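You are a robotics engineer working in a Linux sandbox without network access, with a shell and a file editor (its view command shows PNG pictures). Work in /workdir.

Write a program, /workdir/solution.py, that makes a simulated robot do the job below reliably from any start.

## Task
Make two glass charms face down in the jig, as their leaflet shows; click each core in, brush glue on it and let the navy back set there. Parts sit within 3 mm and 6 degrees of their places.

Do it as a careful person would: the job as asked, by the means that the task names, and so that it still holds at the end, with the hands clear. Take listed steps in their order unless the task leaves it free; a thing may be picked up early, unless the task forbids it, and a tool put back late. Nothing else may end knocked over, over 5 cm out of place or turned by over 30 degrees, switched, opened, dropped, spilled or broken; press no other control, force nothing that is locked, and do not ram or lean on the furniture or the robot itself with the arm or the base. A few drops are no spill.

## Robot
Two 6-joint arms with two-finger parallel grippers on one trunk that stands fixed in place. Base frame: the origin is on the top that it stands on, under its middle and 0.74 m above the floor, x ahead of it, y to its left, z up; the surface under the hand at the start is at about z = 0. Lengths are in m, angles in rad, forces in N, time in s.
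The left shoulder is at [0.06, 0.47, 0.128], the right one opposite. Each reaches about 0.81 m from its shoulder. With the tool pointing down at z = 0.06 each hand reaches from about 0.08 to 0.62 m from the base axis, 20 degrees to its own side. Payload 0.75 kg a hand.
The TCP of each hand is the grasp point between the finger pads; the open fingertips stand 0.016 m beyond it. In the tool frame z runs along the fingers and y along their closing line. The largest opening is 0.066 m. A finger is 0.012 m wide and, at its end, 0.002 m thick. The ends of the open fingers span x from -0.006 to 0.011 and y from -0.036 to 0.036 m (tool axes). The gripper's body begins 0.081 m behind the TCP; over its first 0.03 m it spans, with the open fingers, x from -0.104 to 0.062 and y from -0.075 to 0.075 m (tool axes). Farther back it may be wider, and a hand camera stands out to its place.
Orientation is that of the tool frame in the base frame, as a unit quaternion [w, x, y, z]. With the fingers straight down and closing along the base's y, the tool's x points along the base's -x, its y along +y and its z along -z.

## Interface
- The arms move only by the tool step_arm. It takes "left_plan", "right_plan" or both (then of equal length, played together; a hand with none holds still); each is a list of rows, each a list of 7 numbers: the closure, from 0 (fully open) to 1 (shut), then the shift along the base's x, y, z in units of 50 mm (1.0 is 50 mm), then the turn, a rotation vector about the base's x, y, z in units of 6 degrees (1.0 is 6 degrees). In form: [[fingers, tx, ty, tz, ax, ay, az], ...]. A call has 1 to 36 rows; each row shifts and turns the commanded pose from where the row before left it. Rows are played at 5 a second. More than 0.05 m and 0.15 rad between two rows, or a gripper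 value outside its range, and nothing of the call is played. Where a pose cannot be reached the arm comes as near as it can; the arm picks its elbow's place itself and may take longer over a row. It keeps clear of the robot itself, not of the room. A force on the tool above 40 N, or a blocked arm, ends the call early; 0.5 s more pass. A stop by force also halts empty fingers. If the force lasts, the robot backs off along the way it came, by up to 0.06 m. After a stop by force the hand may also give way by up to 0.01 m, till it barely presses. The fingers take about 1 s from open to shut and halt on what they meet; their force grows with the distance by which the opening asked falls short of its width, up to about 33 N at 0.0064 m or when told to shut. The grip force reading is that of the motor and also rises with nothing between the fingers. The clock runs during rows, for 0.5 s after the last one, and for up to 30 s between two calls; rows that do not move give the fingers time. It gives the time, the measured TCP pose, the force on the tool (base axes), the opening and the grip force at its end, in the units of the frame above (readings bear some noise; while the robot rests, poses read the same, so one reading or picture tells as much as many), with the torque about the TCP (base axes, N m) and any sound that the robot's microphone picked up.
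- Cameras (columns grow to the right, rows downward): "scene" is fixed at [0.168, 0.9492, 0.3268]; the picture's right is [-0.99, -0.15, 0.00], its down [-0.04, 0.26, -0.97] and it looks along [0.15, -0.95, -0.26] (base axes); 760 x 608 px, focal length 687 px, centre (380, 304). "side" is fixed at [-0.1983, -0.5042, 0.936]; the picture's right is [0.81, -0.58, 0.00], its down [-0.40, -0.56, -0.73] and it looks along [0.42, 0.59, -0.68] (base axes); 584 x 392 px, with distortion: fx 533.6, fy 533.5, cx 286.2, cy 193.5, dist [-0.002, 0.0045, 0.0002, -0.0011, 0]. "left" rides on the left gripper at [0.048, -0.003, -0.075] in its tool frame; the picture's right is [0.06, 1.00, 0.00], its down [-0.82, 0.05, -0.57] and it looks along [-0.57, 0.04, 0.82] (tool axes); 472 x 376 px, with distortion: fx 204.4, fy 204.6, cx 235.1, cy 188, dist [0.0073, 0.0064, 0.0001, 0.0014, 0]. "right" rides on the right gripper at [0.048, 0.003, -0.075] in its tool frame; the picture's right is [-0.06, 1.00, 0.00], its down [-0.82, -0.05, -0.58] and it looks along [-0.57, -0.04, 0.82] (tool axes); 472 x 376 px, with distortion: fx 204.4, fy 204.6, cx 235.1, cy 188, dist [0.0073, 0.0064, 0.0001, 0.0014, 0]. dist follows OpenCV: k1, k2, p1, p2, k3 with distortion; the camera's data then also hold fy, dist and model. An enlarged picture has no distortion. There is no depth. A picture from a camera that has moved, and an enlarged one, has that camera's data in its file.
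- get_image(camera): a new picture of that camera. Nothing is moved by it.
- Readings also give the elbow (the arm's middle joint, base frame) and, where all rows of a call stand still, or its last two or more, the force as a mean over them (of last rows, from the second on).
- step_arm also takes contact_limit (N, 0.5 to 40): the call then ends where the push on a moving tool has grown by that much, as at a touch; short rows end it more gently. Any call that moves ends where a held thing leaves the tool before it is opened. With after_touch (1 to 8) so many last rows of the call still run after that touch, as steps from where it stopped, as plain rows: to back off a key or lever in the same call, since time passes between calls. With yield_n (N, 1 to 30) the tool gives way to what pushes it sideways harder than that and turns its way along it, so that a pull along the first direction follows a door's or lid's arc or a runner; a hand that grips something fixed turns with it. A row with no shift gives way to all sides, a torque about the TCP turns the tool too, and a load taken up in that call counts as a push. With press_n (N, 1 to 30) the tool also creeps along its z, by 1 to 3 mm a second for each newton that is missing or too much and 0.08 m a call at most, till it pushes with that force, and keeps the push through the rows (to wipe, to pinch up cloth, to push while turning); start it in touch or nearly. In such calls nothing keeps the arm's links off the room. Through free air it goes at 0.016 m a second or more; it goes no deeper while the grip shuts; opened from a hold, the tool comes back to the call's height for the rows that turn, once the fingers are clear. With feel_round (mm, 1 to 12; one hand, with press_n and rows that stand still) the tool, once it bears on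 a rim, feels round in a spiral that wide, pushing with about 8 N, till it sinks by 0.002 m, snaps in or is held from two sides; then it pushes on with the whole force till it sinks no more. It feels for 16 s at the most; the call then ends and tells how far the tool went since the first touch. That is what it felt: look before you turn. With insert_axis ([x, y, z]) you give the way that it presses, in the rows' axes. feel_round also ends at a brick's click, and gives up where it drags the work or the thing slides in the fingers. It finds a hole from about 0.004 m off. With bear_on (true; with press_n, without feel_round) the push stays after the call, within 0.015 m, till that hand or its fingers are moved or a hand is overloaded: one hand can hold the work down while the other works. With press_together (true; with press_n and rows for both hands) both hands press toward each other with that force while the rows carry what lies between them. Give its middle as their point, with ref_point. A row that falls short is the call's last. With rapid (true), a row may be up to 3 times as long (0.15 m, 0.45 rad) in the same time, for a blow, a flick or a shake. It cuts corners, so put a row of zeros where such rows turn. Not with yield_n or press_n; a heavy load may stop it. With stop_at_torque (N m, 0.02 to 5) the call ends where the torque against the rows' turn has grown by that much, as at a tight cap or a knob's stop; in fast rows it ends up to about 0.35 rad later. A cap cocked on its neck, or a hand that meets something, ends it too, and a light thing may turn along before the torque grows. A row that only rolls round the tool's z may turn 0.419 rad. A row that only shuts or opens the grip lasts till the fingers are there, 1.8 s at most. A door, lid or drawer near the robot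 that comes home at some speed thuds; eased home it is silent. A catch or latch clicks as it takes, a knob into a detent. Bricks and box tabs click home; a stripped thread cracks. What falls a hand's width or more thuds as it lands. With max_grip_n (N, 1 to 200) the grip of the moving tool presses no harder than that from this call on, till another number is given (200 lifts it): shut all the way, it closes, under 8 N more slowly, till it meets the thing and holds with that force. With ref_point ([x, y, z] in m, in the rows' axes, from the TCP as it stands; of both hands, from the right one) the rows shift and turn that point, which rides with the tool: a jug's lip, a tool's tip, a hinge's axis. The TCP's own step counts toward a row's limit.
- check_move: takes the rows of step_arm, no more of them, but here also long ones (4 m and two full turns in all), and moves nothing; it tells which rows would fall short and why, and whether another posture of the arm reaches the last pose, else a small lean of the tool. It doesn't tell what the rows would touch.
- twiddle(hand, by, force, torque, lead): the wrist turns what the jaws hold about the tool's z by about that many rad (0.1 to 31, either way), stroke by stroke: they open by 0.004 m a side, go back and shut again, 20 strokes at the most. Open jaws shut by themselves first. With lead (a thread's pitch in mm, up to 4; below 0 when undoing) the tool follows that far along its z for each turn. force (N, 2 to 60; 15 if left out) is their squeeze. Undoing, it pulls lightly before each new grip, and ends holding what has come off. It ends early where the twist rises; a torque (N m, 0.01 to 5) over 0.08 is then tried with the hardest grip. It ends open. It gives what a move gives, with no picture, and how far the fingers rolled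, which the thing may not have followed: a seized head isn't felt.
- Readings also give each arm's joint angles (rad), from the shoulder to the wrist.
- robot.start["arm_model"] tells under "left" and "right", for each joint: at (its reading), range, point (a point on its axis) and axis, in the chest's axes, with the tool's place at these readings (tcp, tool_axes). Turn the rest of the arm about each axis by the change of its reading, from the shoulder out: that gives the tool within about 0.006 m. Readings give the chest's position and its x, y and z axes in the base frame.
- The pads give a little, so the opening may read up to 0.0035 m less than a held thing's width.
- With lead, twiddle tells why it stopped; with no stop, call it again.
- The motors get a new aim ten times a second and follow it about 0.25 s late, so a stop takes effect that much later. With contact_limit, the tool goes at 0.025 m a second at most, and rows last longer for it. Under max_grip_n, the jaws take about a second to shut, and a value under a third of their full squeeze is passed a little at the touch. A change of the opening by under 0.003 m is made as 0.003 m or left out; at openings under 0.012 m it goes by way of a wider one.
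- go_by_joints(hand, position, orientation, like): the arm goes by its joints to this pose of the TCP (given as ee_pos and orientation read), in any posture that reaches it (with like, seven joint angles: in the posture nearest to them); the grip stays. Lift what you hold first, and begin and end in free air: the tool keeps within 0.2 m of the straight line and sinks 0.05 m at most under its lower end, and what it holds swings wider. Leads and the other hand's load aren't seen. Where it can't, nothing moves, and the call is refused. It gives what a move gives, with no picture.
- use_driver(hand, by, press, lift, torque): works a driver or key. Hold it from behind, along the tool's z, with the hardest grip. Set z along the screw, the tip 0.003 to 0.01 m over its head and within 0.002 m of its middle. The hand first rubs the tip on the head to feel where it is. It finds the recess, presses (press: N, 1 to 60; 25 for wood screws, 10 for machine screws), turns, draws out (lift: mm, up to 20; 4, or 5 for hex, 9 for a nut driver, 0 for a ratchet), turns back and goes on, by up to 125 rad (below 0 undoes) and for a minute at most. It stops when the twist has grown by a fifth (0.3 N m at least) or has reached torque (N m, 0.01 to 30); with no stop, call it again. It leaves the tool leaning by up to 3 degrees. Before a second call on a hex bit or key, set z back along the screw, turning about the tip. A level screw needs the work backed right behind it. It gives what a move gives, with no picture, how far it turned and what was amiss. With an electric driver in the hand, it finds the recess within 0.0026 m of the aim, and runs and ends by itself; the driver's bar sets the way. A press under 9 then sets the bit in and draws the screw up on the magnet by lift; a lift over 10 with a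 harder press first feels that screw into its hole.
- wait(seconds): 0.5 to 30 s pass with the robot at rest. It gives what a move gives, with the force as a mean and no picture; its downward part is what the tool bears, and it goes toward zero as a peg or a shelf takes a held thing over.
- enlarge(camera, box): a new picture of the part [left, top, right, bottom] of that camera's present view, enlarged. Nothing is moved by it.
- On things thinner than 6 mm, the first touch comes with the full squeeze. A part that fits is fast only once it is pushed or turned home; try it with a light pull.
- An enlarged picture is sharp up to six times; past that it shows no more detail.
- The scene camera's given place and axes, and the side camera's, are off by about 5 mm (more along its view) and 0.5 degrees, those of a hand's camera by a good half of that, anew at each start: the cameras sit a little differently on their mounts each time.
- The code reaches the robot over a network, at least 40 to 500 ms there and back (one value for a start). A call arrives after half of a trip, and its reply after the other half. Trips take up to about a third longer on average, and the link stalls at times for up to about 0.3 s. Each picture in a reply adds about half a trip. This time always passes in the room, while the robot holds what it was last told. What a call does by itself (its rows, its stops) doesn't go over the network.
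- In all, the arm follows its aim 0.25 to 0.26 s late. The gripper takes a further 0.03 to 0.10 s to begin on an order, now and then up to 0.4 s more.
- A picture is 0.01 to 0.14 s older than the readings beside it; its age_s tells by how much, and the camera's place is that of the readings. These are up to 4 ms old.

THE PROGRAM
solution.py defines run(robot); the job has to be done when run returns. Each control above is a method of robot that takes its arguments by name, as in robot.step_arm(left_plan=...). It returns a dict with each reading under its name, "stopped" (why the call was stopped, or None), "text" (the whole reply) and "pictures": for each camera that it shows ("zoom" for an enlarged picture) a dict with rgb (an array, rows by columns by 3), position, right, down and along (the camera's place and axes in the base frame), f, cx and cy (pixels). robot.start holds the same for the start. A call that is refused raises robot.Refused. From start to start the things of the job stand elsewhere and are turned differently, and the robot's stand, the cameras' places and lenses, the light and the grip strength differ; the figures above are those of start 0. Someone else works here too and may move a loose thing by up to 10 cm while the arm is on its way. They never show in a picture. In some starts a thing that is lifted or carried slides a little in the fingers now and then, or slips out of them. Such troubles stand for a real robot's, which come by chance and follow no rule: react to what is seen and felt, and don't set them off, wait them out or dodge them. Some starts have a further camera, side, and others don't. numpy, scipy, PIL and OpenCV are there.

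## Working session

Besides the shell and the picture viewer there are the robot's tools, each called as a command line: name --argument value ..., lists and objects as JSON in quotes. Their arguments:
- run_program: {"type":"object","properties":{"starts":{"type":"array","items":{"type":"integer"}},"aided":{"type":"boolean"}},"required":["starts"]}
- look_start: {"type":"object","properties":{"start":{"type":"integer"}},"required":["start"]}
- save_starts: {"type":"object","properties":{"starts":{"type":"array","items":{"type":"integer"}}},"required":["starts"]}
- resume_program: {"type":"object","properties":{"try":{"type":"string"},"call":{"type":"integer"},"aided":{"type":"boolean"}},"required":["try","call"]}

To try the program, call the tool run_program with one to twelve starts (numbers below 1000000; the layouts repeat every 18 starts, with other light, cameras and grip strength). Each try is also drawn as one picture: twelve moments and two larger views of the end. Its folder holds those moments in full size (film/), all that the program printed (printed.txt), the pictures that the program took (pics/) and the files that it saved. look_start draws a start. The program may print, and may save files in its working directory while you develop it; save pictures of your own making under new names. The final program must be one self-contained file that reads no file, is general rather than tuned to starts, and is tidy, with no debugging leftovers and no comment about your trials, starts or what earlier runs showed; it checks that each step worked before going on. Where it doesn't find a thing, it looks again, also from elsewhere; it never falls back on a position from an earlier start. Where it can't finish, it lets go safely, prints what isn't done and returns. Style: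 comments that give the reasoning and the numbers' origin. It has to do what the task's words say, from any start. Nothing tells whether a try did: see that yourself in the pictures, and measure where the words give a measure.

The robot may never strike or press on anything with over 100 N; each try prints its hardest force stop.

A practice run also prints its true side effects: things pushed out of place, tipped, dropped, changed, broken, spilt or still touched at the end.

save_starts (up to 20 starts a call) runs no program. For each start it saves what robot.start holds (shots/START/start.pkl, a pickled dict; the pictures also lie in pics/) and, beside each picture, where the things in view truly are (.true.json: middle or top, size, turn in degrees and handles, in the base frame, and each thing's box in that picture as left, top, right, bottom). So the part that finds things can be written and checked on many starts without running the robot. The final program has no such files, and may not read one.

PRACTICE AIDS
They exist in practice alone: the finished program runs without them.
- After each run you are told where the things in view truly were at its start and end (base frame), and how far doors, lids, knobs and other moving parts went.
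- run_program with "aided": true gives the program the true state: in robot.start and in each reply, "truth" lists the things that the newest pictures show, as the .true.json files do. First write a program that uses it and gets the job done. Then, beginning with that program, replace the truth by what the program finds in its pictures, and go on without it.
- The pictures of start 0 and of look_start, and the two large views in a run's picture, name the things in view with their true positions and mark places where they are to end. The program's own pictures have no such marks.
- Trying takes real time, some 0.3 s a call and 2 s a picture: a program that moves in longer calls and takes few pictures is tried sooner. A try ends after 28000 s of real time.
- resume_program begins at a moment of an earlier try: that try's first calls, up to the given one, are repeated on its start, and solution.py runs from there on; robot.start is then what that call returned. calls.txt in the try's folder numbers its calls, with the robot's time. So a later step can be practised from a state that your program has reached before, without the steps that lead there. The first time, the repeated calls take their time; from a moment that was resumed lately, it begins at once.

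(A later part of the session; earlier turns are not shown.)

```bash
cd /workdir && ls && wc -l src/*.py tools/*.py exp/*.py && cat mk.sh && cat src/10_core.py
```

```text
__pycache__
exp
mk.sh
pics
runs
shots
solution.py
src
start0
tools
view
   372 src/10_core.py
   132 src/20_shapes.py
   110 src/30_find.py
   144 src/40_arm.py
    79 src/50_room.py
   190 src/60_job.py
   128 src/70_steps.py
    48 tools/cal1.py
    45 tools/cal2.py
     8 tools/calls.py
    30 tools/dev.py
    58 tools/dims.py
     9 tools/jl.py
    48 tools/kin.py
    35 tools/lib.py
    68 tools/meas.py
    10 tools/mont.py
    11 tools/over.py
    20 tools/rnd.py
    23 tools/rnd2.py
    14 tools/see.py
    15 tools/t1.py
    32 tools/t10.py
    15 tools/t2.py
     8 tools/t3.py
    13 tools/t4.py
    10 tools/t5.py
    15 tools/t6.py
    17 tools/t7.py
    10 tools/t8.py
    16 tools/t9.py
    23 tools/tq.py
    11 tools/truth.py
    42 exp/base.py
    25 exp/e1.py
    28 exp/e10.py
    23 exp/e11.py
    30 exp/e12.py
    13 exp/e2.py
    28 exp/e3.py
    15 exp/e4.py
    17 exp/e5.py
    33 exp/e6.py
    23 exp/e7.py
    34 exp/e8.py
    17 exp/e9.py
    85 exp/p1.py
    13 exp/p2.py
    12 exp/p3.py
  2205 total
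#!/bin/bash
# usage: mk.sh exp/file.py   -> solution.py = src + dev wrapper + experiment
cd /workdir; cat src/[1-8]*.py tools/dev.py "$@" > solution.py; python -m py_compile solution.py && echo built
import cv2
import numpy as np
from scipy.ndimage import gaussian_filter1d, maximum_filter1d, uniform_filter1d
from scipy.spatial.transform import Rotation

MM = 0.001
DEG = np.pi / 180
X, Y, Z = np.eye(3)


# ---------------------------------------------------------------- geometry

def unit(v):
    v = np.asarray(v, float)
    return v / np.linalg.norm(v, axis=-1, keepdims=True)


def wrap(angle):
    return (angle + np.pi) % (2 * np.pi) - np.pi


def turn(vector):
    """The rotation matrix of a rotation vector."""
    return cv2.Rodrigues(np.array(vector, float))[0]


def turn_between(first, second):
    """The rotation vector, in base axes, that takes one orientation to another."""
    return Rotation.from_matrix(second @ first.T).as_rotvec()


class Pose:
    """A frame: the orientation R and the origin p. `a @ b` chains frames or maps points."""

    def __init__(self, R=np.eye(3), p=(0, 0, 0)):
        self.R, self.p = R, np.array(p, float)

    def __matmul__(self, other):
        if isinstance(other, Pose):
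            return Pose(self.R @ other.R, self.R @ other.p + self.p)
        return np.asarray(other) @ self.R.T + self.p

    def inverse(self):
        return Pose(self.R.T, -self.R.T @ self.p)

    def shifted(self, by):
        return Pose(self.R, self.p + by)

    def nudged(self, x):
        """Shifted by x[:3] and turned about its own origin by x[3:], both in base axes."""
        return Pose(turn(x[3:]) @ self.R, self.p + x[:3])

    @property
    def yaw(self):
        return np.arctan2(self.R[1, 0], self.R[0, 0])

    @property
    def slant(self):
        return np.arccos(np.clip(self.R[2, 2], -1, 1))


def flat(x, y, z, yaw=0.0):
    return Pose(turn(Z * yaw), (x, y, z))


def pointing(yaw, lean):
    """The tool's orientation: fingers down, leaning by `lean` toward the heading `yaw`.

    The closing line stays level, and the hand camera is on the side opposite to `yaw`.
    """
    return turn(Z * yaw) @ turn(-Y * lean) @ np.diag([-1.0, 1, -1])


def least_squares(misfit, sigma, softness, start=None, rounds=5):
    """Gauss-Newton with a prior of width `sigma` about zero.

    Misfits beyond `softness` count less and less (Cauchy), as they are mostly wrong matches.
    """
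    sigma = np.asarray(sigma, float)
    x = np.zeros(len(sigma)) if start is None else start / sigma
    for _ in range(rounds):
        r = misfit(x * sigma)
        J = np.stack([misfit((x + 1e-3 * e) * sigma) - r for e in np.eye(len(x))], 1) / 1e-3
        step = np.zeros(len(x))
        for _ in range(3):
            w = 1 / (1 + ((r + J @ step) / softness) ** 2) / softness ** 2
            H = J.T @ (w[:, None] * J) + np.eye(len(x))
            step = -np.linalg.solve(H, J.T @ (w * r) + x)
        x = x + step
    return x * sigma


class Chain:
    """The six joints of an arm, from robot.start["arm_model"]."""

    def __init__(self, start, hand):
        model, chest = start["arm_model"][hand], np.array(start["chest position"])
        ranges = np.array(model["range"])
        self.used = ranges[:, 1] > ranges[:, 0]
        self.low, self.high = ranges[self.used].T
        self.at = np.array(model["at"])[self.used]
        self.points = np.array(model["point"])[self.used] + chest
        self.axes = unit(np.array(model["axis"])[self.used])
        self.tool = Pose(Rotation.from_matrix(np.array(model["tool_axes"]).T).as_matrix(),
                         model["tcp"] + chest)

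    def links(self, q):
        """The tool's pose, and each joint's axis and point, at the angles q."""
        frame, axes, points = Pose(), [], []
        for axis, point, angle in zip(self.axes, self.points, q - self.at):
            axes.append(frame.R @ axis)
            points.append(frame @ point)
            R = turn(axis * angle)
            frame = frame @ Pose(R, point - R @ point)
        return frame @ self.tool, np.array(axes), np.array(points)

    def forward(self, q):
        return self.links(q)[0]

    def inverse(self, goal, q):
        """The angles near q that put the tool at `goal`, or None if there are none."""
        q = np.array(q, float)
        for _ in range(40):
            tool, axes, points = self.links(q)
            error = np.r_[goal.p - tool.p, turn_between(tool.R, goal.R)]
            if np.abs(error).max() < 1e-6:
                return q
            J = np.vstack([np.cross(axes, tool.p - points).T, axes.T])
            step = np.linalg.solve(J.T @ J + 1e-6 * np.eye(6), J.T @ error)
            q += step / max(1, np.abs(step).max() / 0.3)
        return None


class Model:
    """Where the hand and its camera truly are when the motors read certain angles.

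    The readings are wrong by a constant angle at each joint, the arm's foot isn't quite level
    and the camera sits a little off its mount. `errors` holds the camera's shift and turn (6),
    the angles of joints 2 to 6 and the foot's tilt (2). An error of joint 1 would turn
    everything alike, so it doesn't matter.
    """
    # The robot's description gives about 3 mm and 0.3 degrees for the camera, and up to
    # 6 degrees for the hand; most of that arises in the three light wrist joints.
    SPREAD = np.r_[[3 * MM] * 3, [0.4 * DEG] * 3, [0.4 * DEG] * 2, [3 * DEG] * 3, [0.5 * DEG] * 2]

    def __init__(self, start):
        self.chain = Chain(start, "left")
        self.given_mount = self.chain.tool.inverse() @ given_pose(start["pictures"]["left"])
        self.set(np.zeros(len(self.SPREAD)))

    def set(self, errors):
        pivot, tilt = self.chain.points[0], turn([*errors[11:13], 0])
        self.mount = self.given_mount.nudged(errors[:6])
        self.offsets = np.r_[0, errors[6:11]]
        self.foot = Pose(tilt, pivot - tilt @ pivot)

    def hand(self, q):
        return self.foot @ self.chain.forward(q + self.offsets)

    def camera(self, q):
        return self.hand(q) @ self.mount


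def given_pose(picture):
    axes = np.array([picture["right"], picture["down"], picture["along"]]).T
    return Pose(Rotation.from_matrix(axes).as_matrix(), picture["position"])


# ---------------------------------------------------------------- pictures

class View:
    """One picture of the hand camera, with the joint angles and the opening it was taken at."""

    def __init__(self, picture, model, q, gap):
        self.model, self.gap, self.f = model, gap, picture["f"]
        # The given centre counts from the picture's corner, arrays from the first pixel's middle.
        self.centre = np.array([picture["cx"], picture["cy"]]) - 0.5
        rgb = np.asarray(picture["rgb"])
        if "dist" in picture:
            lens = np.array([[self.f, 0, self.centre[0]], [0, self.f, self.centre[1]], [0, 0, 1]])
            given = lens.copy()
            given[1, 1] = picture["fy"]
            rgb = cv2.undistort(rgb, given, np.array(picture["dist"], float), None, lens)
        self.rgb = cv2.GaussianBlur(rgb.astype(np.float32), (0, 0), 0.9)
        self.size = np.array(rgb.shape[1::-1])
        self.q = model.chain.inverse(given_pose(picture) @ model.given_mount.inverse(), q)

    @property
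    def camera(self):
        return self.model.camera(self.q)

    @property
    def hand(self):
        return self.model.hand(self.q)

    def pixels(self, camera, points):
        local = (points - camera.p) @ camera.R
        return self.centre + self.f * local[..., :2] / np.maximum(local[..., 2:], 5 * MM)

    def sample(self, uv):
        uv = uv.astype(np.float32)
        return cv2.remap(self.rgb, uv[..., 0], uv[..., 1], cv2.INTER_CUBIC,
                         borderMode=cv2.BORDER_REPLICATE).clip(0, 255)

    def inside(self, uv, margin=8):
        return ((uv > margin) & (uv < self.size - 1 - margin)).all(-1)

    def free(self, uv, margin=1.5 * MM):
        """Which of these pixels lie in the picture and are not behind a finger."""
        free = self.inside(uv)
        for side in (-1, 1):
            corners = self.pixels(self.model.mount, finger_corners(side, self.gap))
            # The finger fills the angle that its three outline edges enclose.
            middle, hidden = (corners[0] + corners[3]) / 2, True
            for a, b in zip(corners[:-1], corners[1:]):
                across = unit([b[1] - a[1], a[0] - b[0]])
                across *= np.sign((middle - a) @ across)
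                hidden = hidden & ((uv - a) @ across > -margin * self.f / 0.1)
            free &= ~hidden
        return free


class Outline:
    """Points on the edges of a thing, in its own frame.

    Each has the edge's direction, a direction across it, and the change of log colour
    expected when crossing that way (zero for any change). Such ratios don't depend on
    exposure or colour cast.
    """

    def __init__(self, points, along, across, change):
        self.columns = [np.broadcast_to(np.array(c, float), np.shape(points))
                        for c in (points, along, across, change)]
        self.points, self.along, self.across, self.change = self.columns

    def __add__(self, other):
        return Outline(*map(np.concatenate, zip(self.columns, other.columns)))

    def __getitem__(self, chosen):
        return Outline(*(column[chosen] for column in self.columns))

    def __len__(self):
        return len(self.points)

    def placed(self, pose):
        return Outline(pose @ self.points, self.along @ pose.R.T, self.across @ pose.R.T, self.change)

    def facing(self, eye):
        """How much the wall under each point faces the eye, from -1 to 1."""
        return (unit(eye - self.points) * self.across).sum(1)


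def spokes(count):
    angles = np.arange(count) * 2 * np.pi / count
    return np.stack([np.cos(angles), np.sin(angles), 0 * angles], 1)


def circle(radius, z, change, count=72):
    out = spokes(count)
    return Outline(radius * out + z * Z, np.cross(Z, out), out, change)


def segment(a, b, across, change, count):
    share = np.linspace(0.1, 0.9, count)[:, None]
    return Outline(a + share * (b - a), unit(b - a), across, change)


class Matches:
    """For each point of an outline, the edge that a picture shows within `reach` pixels."""
    FAINT, CLEAR = 0.05, 0.2     # relative colour changes: grain makes the first, an edge the second

    def __init__(self, view, camera, outline, reach, masked=True):
        uv = view.pixels(camera, outline.points)
        seen = view.free(uv) if masked else view.inside(uv)
        if seen.sum() < 6:
            raise Unseen()
        outline, uv = outline[seen], uv[seen]
        along = unit(view.pixels(camera, outline.points + 1e-4 * outline.along) - uv)
        normals = along[:, ::-1] * [1, -1]
        across = view.pixels(camera, outline.points + 1e-4 * outline.across) - uv
        normals *= np.where((normals * across).sum(1) < 0, -1, 1)[:, None]
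        steps = np.arange(-reach - 1.5, reach + 1.6, 0.5)
        line = uv[:, None] + steps[:, None] * normals[:, None]
        # Averaging along the edge takes out the grain.
        colours = sum(view.sample(line + k * along[:, None]) for k in (-1.5, 0, 1.5)) / 3
        level = uniform_filter1d(colours, 17, axis=1, mode="nearest")[:, 2:-2] + 10
        change = (colours[:, 4:] - colours[:, :-4]) / level
        length = np.linalg.norm(outline.change, axis=1)[:, None]
        score = np.where(length > 0, (change * outline.change[:, None]).sum(2) / (length + 1e-9),
                         0.6 * np.linalg.norm(change, axis=2))
        steps = steps[2:-2]
        peak = (score[:, 1:-1] >= score[:, :-2]) & (score[:, 1:-1] >= score[:, 2:])
        weighed = score[:, 1:-1] * peak * np.exp(-0.5 * (steps[1:-1] / reach) ** 2)
        k, rows = weighed.argmax(1) + 1, np.arange(len(uv))
        before, best, after = (score[rows, k + i] for i in (-1, 0, 1))
        self.found = weighed.max(1) > self.FAINT
        self.shift = self.found * (steps[k] + 0.25 * (before - after) / np.minimum(before - 2 * best + after, -1e-9))
        self.view, self.points, self.uv, self.normals = view, outline.points, uv, normals
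        self.steps, self.profile = steps, np.tanh(score.clip(0) / self.CLEAR)

    def moved(self, camera):
        """How many pixels the points move across their edges with another pose of the camera."""
        return ((self.view.pixels(camera, self.points) - self.uv) * self.normals).sum(1)

    def misfit(self, camera):
        return (self.moved(camera) - self.shift) * self.found

    def votes(self, moved, blur):
        """For each row of point shifts, the sum of the edge strengths that they land on."""
        profile = maximum_filter1d(self.profile, 1 + 2 * int(blur), axis=1)
        profile = np.pad(gaussian_filter1d(profile, blur, axis=1), ((0, 0), (1, 1)))
        at = np.clip(np.round((moved - self.steps[0]) * 2).astype(int) + 1, 0, profile.shape[1] - 1)
        return profile[np.arange(len(profile)), at].sum(1)


class Unseen(Exception):
    """Too little of an outline lies in a picture."""


def spread(across, up, tilt, yaw=0.0):
    """How far off a guess may be: mm sideways and up, degrees of tilt and of turn."""
    return np.array([across * MM, across * MM, up * MM, tilt * DEG, tilt * DEG, yaw * DEG]) + 1e-6


class Fit:
    """The pose near `guess` at which a thing's outline lies on the edges in the views.

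    `outline` gives the edges that are sharp from an eye's place. Many trial poses vote first,
    so that a pattern or a neighbour's edge can't lead astray; least squares then finish.
    `support` is the share of the outline that has an edge at the end.
    """
    TRIALS = np.random.default_rng(0).normal(size=(2500, 6))

    def __init__(self, views, outline, guess, doubt, axes=np.eye(3)):
        self.cameras, self.pose, self.support, self.matches = [v.camera for v in views], guess, 0.0, []
        self.views, self.outline = views, outline
        basis = np.kron(np.eye(2), axes) * doubt
        self.posed = lambda x: guess.nudged(basis @ x)
        try:
            x = self.vote(self.vote(self.vote(np.zeros(6), 1), 0.35), 0.12)
            for reach in (4, 2.5):
                self.match(x, reach)
                x = least_squares(self.misfit, np.ones(6), reach / 4, x, 2)
        except Unseen:
            return
        self.pose = self.posed(x)
        self.on_edge = np.concatenate([m.found for m in self.matches]) & (np.abs(self.misfit(x)) < 1.2)
        self.support = self.on_edge.mean()

    def eyes(self, x):
        back = self.posed(x).inverse()
        return [back @ camera for camera in self.cameras]

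    def match(self, x, reach):
        self.matches = [Matches(view, eye, self.outline(eye.p), reach) for view, eye in zip(self.views, self.eyes(x))]

    def misfit(self, x):
        return np.concatenate([m.misfit(eye) for m, eye in zip(self.matches, self.eyes(x))])

    def vote(self, x, width):
        def slopes():
            ahead = [self.eyes(x + 0.01 * e) for e in np.eye(6)]
            return [np.stack([m.moved(eyes[i]) for eyes in ahead]) / 0.01 for i, m in enumerate(self.matches)]
        self.match(x, 1)
        scatter = width * max(np.linalg.norm(s, axis=0).max() for s in slopes())
        if scatter < 0.7:
            return x
        self.match(x, np.ceil(2.5 * scatter) + 1)
        trials = width * self.TRIALS
        votes = sum(m.votes(trials @ s, max(scatter / 4, 1)) for m, s in zip(self.matches, slopes()))
        votes /= sum(len(m.points) for m in self.matches)
        return x + trials[np.argmax(votes - 0.008 * ((x + trials) ** 2).sum(1))]
```

```bash
cd /workdir && cat src/20_shapes.py src/30_find.py
```

```text
# ---------------------------------------------------------------- shapes
# Lengths are measured from pictures of the things, in mm.

LIGHTER = np.ones(3)

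# A finger's inner face in the tool frame, y counted outward from half the opening: a point
# 25 mm up its back, the two corners of its tip, and a point 25 mm up its front.
FINGER = np.array([[13.4, 13.0, -10.1], [8.6, -0.1, 14.9], [-1.35, -0.1, 15.05], [-10.25, 2.3, -9.95]]) * MM
FINGER_END = 1.8 * MM    # thickness of the tip
PAD_CORNER, PAD_WIDTH = np.array([9.3, 0, 15.8]) * MM, 11 * MM    # the corner on the camera's side

NEST_Y = 40 * MM         # the nests' middles along the jig
NEST_TOP = 20 * MM


def finger_corners(side, gap):
    return (FINGER + Y * gap / 2) * [1, side, 1]


def grip_point(lean, height):
    """The middle of the pads at this height over their lowest corner, in the tool frame."""
    back = min(height / max(np.sin(lean), 1e-6), PAD_WIDTH) / 2
    return PAD_CORNER - [back, 0, (height - back * np.sin(lean)) / np.cos(lean)]


def finger_points(gap):
    """Points on the fingers' last 25 mm, in the tool frame."""
    half = gap / 2 / MM
    rings = [(15.8, -1.7, 9.5, 2), (11, -3.5, 10, 4.2), (5, -5.5, 11, 7), (-10, -10.5, 13.5, 13)]
    return np.array([(x, side * (half + y), z) for z, front, back, thick in rings for side in (-1, 1)
                     for x in np.linspace(front, back, 4) for y in (0, thick)]) * MM


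# The gripper's body, with the motor's box and the camera (the robot's description and pictures).
BODY_POINTS = np.array([(x, y, z) for x in np.linspace(-115, 65, 10) for y in np.linspace(-75, 75, 9)
                        for z in (-81, -135)] + [(x, y, -45) for x in (-20, 20) for y in (-60, 0, 60)]) * MM


def finger_outline(gap):
    edges = []
    for side in (-1, 1):
        back, near, far, front = finger_corners(side, gap)
        edges += [segment(near + side * FINGER_END * Y, back, X, LIGHTER, 16),
                  segment(near, far, -side * Y, LIGHTER, 12),
                  segment(far, front, -side * Y, LIGHTER, 16)]
    return sum(edges[1:], edges[0])


def jig_outline(eye, empty=True):
    """The jig's edges that turn away from the eye: there no wall or shadow lies beside them."""
    edges = []
    for side in (-1, 1):
        nest = Pose(p=side * NEST_Y * Y)
        rim = circle(29.8 * MM, 19.5 * MM, -LIGHTER, 90).placed(nest)
        edges.append(rim[rim.facing(eye) < -0.05])
        if empty:
            hole = circle(16.35 * MM, 20.4 * MM, LIGHTER, 60).placed(nest)
            edges.append(hole[hole.facing(eye) > 0.05])
    corners = np.array([[1, 1, 1], [-1, 1, 1], [-1, -1, 1], [1, -1, 1]]) * [39.9, 79.9, 11.0] * MM
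    for a, b in zip(corners, np.roll(corners, -1, 0)):
        edge = segment(a, b, np.cross(unit(b - a), Z), [-0.1, 0.5, 0.8], 24)   # brown to grey
        passing = edge.points + (eye - edge.points) * (NEST_TOP - a[2]) / (eye[2] - a[2])
        clear = np.hypot(passing[:, 0], np.abs(passing[:, 1]) - NEST_Y) > 32 * MM
        edges.append(edge[clear & (edge.facing(eye) < -0.03)])
    return sum(edges[1:], edges[0])


def board_outline(eye):
    """Where a board's green mat meets its wooden border."""
    corners = np.array([[1, 1, 1], [-1, 1, 1], [-1, -1, 1], [1, -1, 1]]) * [103, 65.3, 8] * MM
    edges = [segment(a, b, np.cross(unit(b - a), Z), [1, 0.6, 0.3], 20)
             for a, b in zip(corners, np.roll(corners, -1, 0))]
    return sum(edges[1:], edges[0])


BLUER = np.array([-0.5, -0.3, 1.0])
BEZEL_RADIUS, BEZEL_HEIGHT, BEZEL_MOUTH, BEZEL_LIP = np.array([21.5, 7.8, 20.15, 17.25]) * MM
TAB_TOP, DISC_RADIUS = 7.3 * MM, 19 * MM


def passing(points, eye, z):
    """How far from the z axis the lines of sight to these points cross the height z."""
    at = points + (eye - points) * (z - points[:, 2:]) / (eye[2] - points[:, 2:])
    return np.hypot(at[:, 0], at[:, 1])


def silhouette(eye, radius, low, high, change):
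    """Of an upright cylinder: the far half of its top edge and the near half of its foot."""
    top, foot = circle(radius, high, change), circle(radius, low, change)
    return top[top.facing(eye) < 0] + foot[foot.facing(eye) > 0]


def bezel_outside(eye):
    """A bezel's frame is under its middle, with x along the tab."""
    return silhouette(eye, BEZEL_RADIUS, 0, BEZEL_HEIGHT, BLUER)


def bezel_outline(eye):
    """An empty bezel's outside, and the hole through it."""
    lip, mouth = circle(BEZEL_LIP, 0.7 * MM, -BLUER), circle(BEZEL_MOUTH, BEZEL_HEIGHT, -BLUER)
    return (bezel_outside(eye) + lip[passing(lip.points, eye, BEZEL_HEIGHT) < BEZEL_MOUTH]
            + mouth[passing(mouth.points, eye, 0.7 * MM) < BEZEL_LIP])


# Tones (see `tones`) against the grey table's.
GREY, BROWN, CORK, GREEN = (0, 0, 0), (-0.5, 0.25, 0.15), (0, 0.25, 0.4), (-0.4, -0.2, 0.15)
WHITE, WOOD, BRASS, BLACK = (0.6, 0, 0), (0.1, 0.15, 0.3), (-0.4, 0.2, 0.5), (-0.8, 0.05, 0.1)


class Disc:
    """A kind of disc, 38 mm across. Its frame is in the middle of its top face."""

    def __init__(self, name, on_board, top, rim, seat, tone, change):
        self.name, self.on_board, self.tone, self.change = name, on_board, tone, change
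        # Its top when on its pedestal, its rim's thickness, and its top over the bezel's foot.
        self.top, self.rim, self.seat = top * MM, rim * MM, seat * MM

    def place(self, side):
        return np.array([self.on_board[0] * MM, side * self.on_board[1] * MM, self.top])

    def outline(self, eye):
        return silhouette(eye, DISC_RADIUS, -self.rim, 0, self.change)


GLASS = Disc("glass", (-75, 35), 21, 2, 3.2, (-0.35, 0, 0.15), -LIGHTER)
PICTURE = Disc("picture", (5, -35), 19, 1, 4.2, WHITE, -LIGHTER)
CORE = Disc("core", (5, 35), 21, 3, 7.2, (0.45, 0.07, 0.27), np.array([-1, -0.6, 0]))
BACK = Disc("back", (77, -35), 19, 1, 8.2, (-0.15, 0, -0.03), np.array([0.3, 0.6, -1]))
DISCS = [GLASS, PICTURE, CORE, BACK]
PINS = 24.3 * MM * spokes(8)[1::2]


# ---------------------------------------------------------------- finding things

def tones(rgb):
    """Log brightness, redness and yellowness: light and colour cast only add to these."""
    r, g, b = np.moveaxis(np.log(np.asarray(rgb, np.float32) + 8), -1, 0)
    return np.stack([(r + g + b) / 3, r - g, g - b], -1)


class Map:
    """What the views show of the level plane at height z, seen from straight above."""

    def __init__(self, views, z, low, high, step):
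        self.low, self.step = np.array(low[:2], float), step
        xs, ys = (np.arange(a, b, step) for a, b in zip(low[:2], high[:2]))
        self.points = np.stack(np.meshgrid(xs, ys, [z], indexing="ij"), -1)[:, :, 0]
        total, weights = 0, 0
        for view in views:
            camera = view.camera
            uv, ray = view.pixels(camera, self.points), camera.p - self.points
            free = view.free(uv) & (ray @ camera.R[:, 2] < 0)
            if not free.any():
                continue
            seen = tones(view.sample(uv))
            # Near and steep views show the plane best.
            weight = free * (ray[..., 2] ** 3 / (ray ** 2).sum(-1) ** 2) ** 4
            seen[..., 0] -= np.median(seen[free][:, 0])   # each picture has its own exposure
            total, weights = total + seen * weight[..., None], weights + weight
        weights = weights + np.zeros(self.points.shape[:2])
        self.seen = weights > 0
        self.tones = (total / np.maximum(weights, 1e-30)[..., None] + np.zeros(3)).astype(np.float32)
        if self.seen.any():
            self.tones[~self.seen] = np.median(self.tones[self.seen], 0)

    def match(self, drawing, radius, yaws, where=True):
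        """The pose at which a drawing fits best, and their correlation there."""
        half = int(radius / self.step) + 1
        line = np.arange(-half, half + 1) * self.step
        grid = np.stack(np.meshgrid(line, line, [0], indexing="ij"), -1)[:, :, 0]
        # Shadows change the brightness, so the colours count more.
        weights = np.float32([0.4, 1, 1])
        image = cv2.copyMakeBorder(self.tones * weights, *[half] * 4, cv2.BORDER_REPLICATE)
        best = (None, -1)
        for yaw in yaws:
            local = grid @ turn(Z * yaw) / MM
            drawn = np.full(grid.shape, np.nan, np.float32)
            for area, tone in drawing(local[..., 0], local[..., 1]):
                drawn[area] = tone
            mask = np.isfinite(drawn[..., 0]).astype(np.float32)
            drawn = np.nan_to_num(drawn - np.nanmean(drawn, (0, 1))) * weights
            sums = cv2.filter2D(np.dstack([image, (image ** 2).sum(-1)]), -1, mask)
            # A small floor under the variance keeps blank stretches from matching by chance.
            variance = sums[..., 3] - (sums[..., :3] ** 2).sum(-1) / mask.sum() + 0.002 * mask.sum()
            product = sum(cv2.filter2D(image[..., c], -1, drawn[..., c]) for c in range(3))
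            score = (product / np.sqrt(variance * (drawn ** 2).sum()))[half:-half, half:-half]
            score = np.where(where & self.seen, score, -1)
            at = np.unravel_index(score.argmax(), score.shape)
            if score[at] > best[1]:
                best = (flat(*self.points[at][:2], 0, yaw), score[at])
        return best


def jig_drawing(x, y):
    nest = np.hypot(x, np.abs(y) - NEST_Y / MM)
    return [((np.abs(x) < 50) & (np.abs(y) < 80), GREY), ((np.abs(x) < 40) & (np.abs(y) < 80), BROWN),
            ((nest > 16.5) & (nest < 30), CORK)]


def board_drawing(side, lying):
    """A board (side 1: the left one) with those of its discs that still lie on it."""
    def drawing(x, y):
        areas = [((np.abs(x) < 113) & (np.abs(y) < 76), GREY), ((np.abs(x) < 107.5) & (np.abs(y) < 70), WOOD),
                 ((np.abs(x) < 102) & (np.abs(y) < 64.5), GREEN),
                 (np.hypot(x - 74, y - side * 38) < 30, np.nan)]      # the sample, or the brush
        for kind in DISCS:
            place = kind.place(side) / MM
            away = np.hypot(x - place[0], y - place[1])
            areas += [(away < 24, np.nan)] + [(away < 17, kind.tone)] * (kind in lying)
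        return areas
    return drawing


def bezel_drawing(x, y):
    away = np.hypot(x, y)
    return [(away < 28, GREY), ((away > 17.25) & (away < 21.5), BRASS)]


def leaflet_drawing(x, y):
    """The foot of the leaflet, which is 0.42 m wide and leans away."""
    return [((np.abs(x) < 16) & (np.abs(y) < 200), GREY), ((x > 0) & (x < 16) & (np.abs(y) < 200), WHITE)]


def find_tab(views, bezel):
    """The bezel's pose with x along its dark tab, and how clearly the tab stands out."""
    # Points down the middle of the stem and the head, and how far beside them the tab ends.
    reach, half = np.array([[23.5, 26, 28.5, 31, 34, 35, 38], [4, 4.5, 5, 5, 7, 7.5, 6.5]]) * MM
    local = np.stack([np.stack([reach, k * half + j * MM, 0 * reach + TAB_TOP], 1)
                      for k, j in ((-1, 0), (0, -1), (0, 1), (1, 0))])
    points = np.stack([bezel @ Pose(turn(Z * a * DEG)) @ local for a in range(360)]).reshape(360, -1, 3)
    total, count = 0, 0
    for view in views:
        uv = view.pixels(view.camera, points)
        light = tones(view.sample(uv))[..., 0].reshape(360, 4, -1)
        free = view.free(uv).reshape(360, 4, -1).all(1)
        # Darker than both sides: the edge of a shadow or a board is darker than one only.
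        darker = np.minimum(light[:, 0], light[:, 3]) - light[:, 1:3].mean(1)
        total, count = total + (darker.clip(0, 0.6) * free).sum(1), count + free.sum(1)
    score = gaussian_filter1d(total / np.maximum(count, 4), 2, mode="wrap")
    return bezel @ Pose(turn(Z * score.argmax() * DEG)), score.max()
```

```bash
cd /workdir && cat src/40_arm.py src/50_room.py
```

```text
# ---------------------------------------------------------------- the arm

class Trouble(Exception):
    """Something went otherwise than planned."""


class Dropped(Trouble):
    """The held thing has left the fingers."""


def read_pose(reply, hand):
    return Pose(Rotation.from_quat(np.roll(reply[hand + "_orientation"], -1)).as_matrix(),
                reply[hand + "_ee_pos"])


class Arm:
    """The left arm. The poses that go in and out are true ones, not the motors' readings."""
    OPEN = 66 * MM
    GRID = 0.1 * MM      # the commanded position is kept to this step, so rows are whole steps

    def __init__(self, robot):
        self.robot, self.model, self.closure = robot, Model(robot.start), 0.0
        self.chain = self.model.chain
        # What each joint loses when it turns round (rad); a first figure that each lift corrects.
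        self.slack = np.array([0, 27, 15, 0, 7, 0]) * 1e-3
        self.take(robot.start)

    def take(self, reply):
        self.reply, self.gap = reply, reply["left_finger_gap"]
        self.force = np.array(reply["left_contact_force"])
        self.q = self.chain.inverse(read_pose(reply, "left"),
                                    np.array(reply["left_joint angles"])[self.chain.used])

    @property
    def hand(self):
        return self.model.hand(self.q)

    def angles(self, goal):
        """The readings that belong to a pose with the elbow up, or None if it is out of reach."""
        away = goal.p - self.chain.points[0]
        heading = np.arctan2(away[1], away[0])
        roll = np.arctan2(-goal.R[0, 1], goal.R[1, 1]) - heading
        q = self.chain.inverse(self.model.foot.inverse() @ goal, [-heading, 0.2, 1.5, 0, 1.4, wrap(roll)])
        if q is None:
            return None
        q = wrap(q - self.model.offsets)
        return q if (q > self.chain.low + 0.08).all() and (q < self.chain.high - 0.08).all() else None

    def play(self, poses, turning=True, **options):
        """Rows that lead from the first of these commanded poses through the others."""
        places = np.round(np.array([pose.p - poses[0].p for pose in poses]) / self.GRID) * self.GRID
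        rows = [[self.closure, *(shift / (50 * MM)), *(turning * turn_between(a.R, b.R) / (6 * DEG))]
                for shift, a, b in zip(np.diff(places, axis=0), poses, poses[1:])]
        for first in range(0, len(rows), 36):
            self.take(self.robot.step_arm(left_plan=np.array(rows[first:first + 36]).tolist(), **options))
            if "left the tool" in (self.reply["stopped"] or ""):
                raise Dropped("the held thing has left the fingers")
            if self.reply["stopped"]:
                return False
        return True

    def shift(self, *legs, **options):
        """Moves without turning; each leg is a shift and the number of rows for it."""
        steps = [np.zeros(3)] + [np.asarray(by) / rows for by, rows in legs for _ in range(rows)]
        return self.play([Pose(p=p) for p in np.cumsum(steps, 0)], False, **options)

    def follow(self, way):
        """Goes through these joint angles, in rows of 30 mm and 0.12 rad at most."""
        poses = [self.chain.forward(way[0])]
        for a, b in zip(way, way[1:]):
            fine = [self.chain.forward(q) for q in np.linspace(a, b, 9)]
            length = sum(max(np.linalg.norm(v.p - u.p) / 0.03, np.linalg.norm(turn_between(u.R, v.R)) / 0.12)
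                         for u, v in zip(fine, fine[1:]))
            poses += [self.chain.forward(q) for q in np.linspace(a, b, int(length) + 2)[1:]]
        if not self.play(poses):
            raise Trouble("the arm was stopped on its way: " + str(self.reply["stopped"]))

    def open(self, gap=OPEN, rows=3):
        self.closure = 1 - gap / self.OPEN
        self.shift((np.zeros(3), rows))

    def shut(self, force):
        self.closure = 1.0
        self.shift((np.zeros(3), 1), max_grip_n=force)

    def look(self, point=None, width=None):
        """A picture: the whole of it, or so wide a stretch around a point."""
        if point is None:
            reply = self.robot.get_image(camera="left")
        else:
            whole = self.robot.start["pictures"]["left"]
            size = np.array(np.shape(whole["rgb"])[1::-1], float)
            local = self.model.camera(self.q).inverse() @ point
            box = size * np.clip(whole["f"] * width / local[2] / size[1], 1 / 6, 1)
            middle = [whole["cx"], whole["cy"]] + whole["f"] * local[:2] / local[2]
            corner = np.clip(middle - box / 2, 0, size - box)
            reply = self.robot.enlarge(camera="left", box=np.r_[corner, corner + box].tolist())
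        return View(next(iter(reply["pictures"].values())), self.model, self.q, self.gap)

    def come_down(self, by):
        """Shifts by this much, ending in a slow, slanted descent.

        The joints stick anywhere within some millimetres of their command. Coming from the
        same side each time, with every joint still moving, they stop within about 0.4 mm.
        """
        sideways = unit(np.cross(Z, self.hand.p - self.chain.points[0]))
        run_up = 20 * MM * Z + 7 * MM * sideways
        last = 3 * MM * unit(run_up)
        if not self.shift((by + run_up, 2), (last - run_up, 3), (-last, 12)):
            raise Trouble("the hand met something: " + str(self.reply["stopped"]))

    def settle(self, point, place, within, tries=7):
        """Brings a point of the hand down to a place; returns by how much it still misses."""
        for attempt in range(tries):
            miss = place - self.hand @ point
            if attempt and np.linalg.norm(miss / within) < 1 + 0.1 * attempt:
                break
            # Later misses are mostly scatter, so they are only partly made up for.
            self.come_down(miss * (1 if attempt < 2 else 0.6))
        return place - self.hand @ point

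    def rise(self, by):
        """Goes straight up after a descent.

        Left alone, the wrist would start before the stickier shoulder and elbow and drag the
        fingertips 5 mm sideways. So each joint's slack is taken up first, the shoulder's
        with a little to spare: by itself it lifts nearly straight.
        """
        start, q = self.chain.forward(self.q), self.q
        way = [q]
        for height in np.linspace(0, by, 2 + int(by / (6 * MM)))[1:]:
            step = self.chain.inverse(start.shifted(height * Z), way[-1])
            if step is None:
                break
            way.append(step)
        sense = np.sign(way[-1] - q)
        slack = sense * (self.slack + [0, 0.004, 0, 0, 0, 0])
        way = [q, q + slack / 2] + [step + slack for step in way]
        if not self.play([self.chain.forward(step) for step in way]):
            raise Trouble("the hand was held back: " + str(self.reply["stopped"]))
        lost = np.clip((way[-1] - self.q) * sense, self.slack / 2, self.slack * 1.5)
        self.slack += 0.3 * (lost - self.slack)


# ---------------------------------------------------------------- knowing the room

# Places and leans of the tool from which the hand camera sees the whole work top.
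SURVEY = [(0.28, 0.08, 0.24, 0), (0.17, 0.10, 0.25, 0), (0.19, 0.30, 0.25, 0),
          (0.30, 0.36, 0.25, 0), (0.39, 0.33, 0.25, 10), (0.35, 0.10, 0.25, 15)]
TOP_LOW, TOP_HIGH = (0.02, -0.24), (0.62, 0.62)
# Looks at the jig: headings and leans that turn each wrist joint over a wide range, and distances
# from which it fills the picture. The close ones come last, when the errors are roughly known.
JIG_LOOKS = [(0, -15, 0.21), (-90, -20, 0.21), (-140, 5, 0.21), (-170, -20, 0.19), (-100, 10, 0.21),
             (-45, -25, 0.19), (5, 10, 0.21), (50, -20, 0.19), (90, 0, 0.19), (20, -5, 0.16),
             (-50, 10, 0.18), (-70, -5, 0.15)]


class Block:
    """Something standing on the table: a rectangle with a rounded border, up to a height."""

    def __init__(self, pose, half, radius, top):
        self.back, self.half, self.radius, self.top = pose.inverse(), np.array(half) * MM, radius * MM, top * MM

    def distance(self, points):
        local = self.back @ points
        beside = np.linalg.norm((np.abs(local[..., :2]) - self.half).clip(0), axis=-1) - self.radius
        return np.maximum(beside, local[..., 2] - self.top)


class Slope:
    """The leaflets, which stand in a row and lean back by 32 degrees."""

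    def __init__(self, foot):
        self.foot, self.out = foot.p, foot.R @ [-np.cos(32 * DEG), 0, np.sin(32 * DEG)]

    def distance(self, points):
        return (points - self.foot) @ self.out


def clearance(obstacles, points):
    return min(obstacle.distance(points).min() for obstacle in obstacles)


class Calibration:
    """Learns the arm's errors, and where the jig and the boards lie, from their edges in pictures."""

    def __init__(self, model):
        self.model, self.x = model, np.zeros(len(Model.SPREAD))
        self.first, self.edges, self.fingers = [], [], []

    def add_thing(self, guess):
        self.first.append(guess)
        self.x = np.r_[self.x, 0, 0, 0]
        return len(self.first) - 1

    def pose(self, thing, x=None):
        along, across, yaw = (self.x if x is None else x)[len(Model.SPREAD):].reshape(-1, 3)[thing]
        return self.first[thing].nudged(np.array([along, across, 0, 0, 0, yaw]))

    def misfit(self, x):
        self.model.set(x)
        # The arm's own scatter blurs the things' edges, but not the fingers'.
        return np.concatenate([m.misfit(self.pose(thing, x).inverse() @ m.view.camera) / 3
                               for thing, m in self.edges] + [m.misfit(self.model.mount) for m in self.fingers])

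    def adjust(self, softness, rounds=3):
        """Fits all edges so far; returns their median misfit."""
        sigma = np.r_[Model.SPREAD, [0.03, 0.03, 0.1] * len(self.first)]
        self.x = least_squares(self.misfit, sigma, softness, self.x, rounds)
        return np.median(np.abs(self.misfit(self.x)))

    def add_view(self, thing, view, outline, guess, doubt):
        fit = Fit([view], outline, guess, doubt)
        if fit.support > 0.6:
            self.edges.append((thing, fit.matches[0]))
        return fit.support > 0.6

    def add_fingers(self, view):
        for reach in (16, 8, 4, 2.5):
            self.fingers = [Matches(view, self.model.mount, finger_outline(view.gap), reach, masked=False)]
            self.adjust(reach / 4, 2)
```

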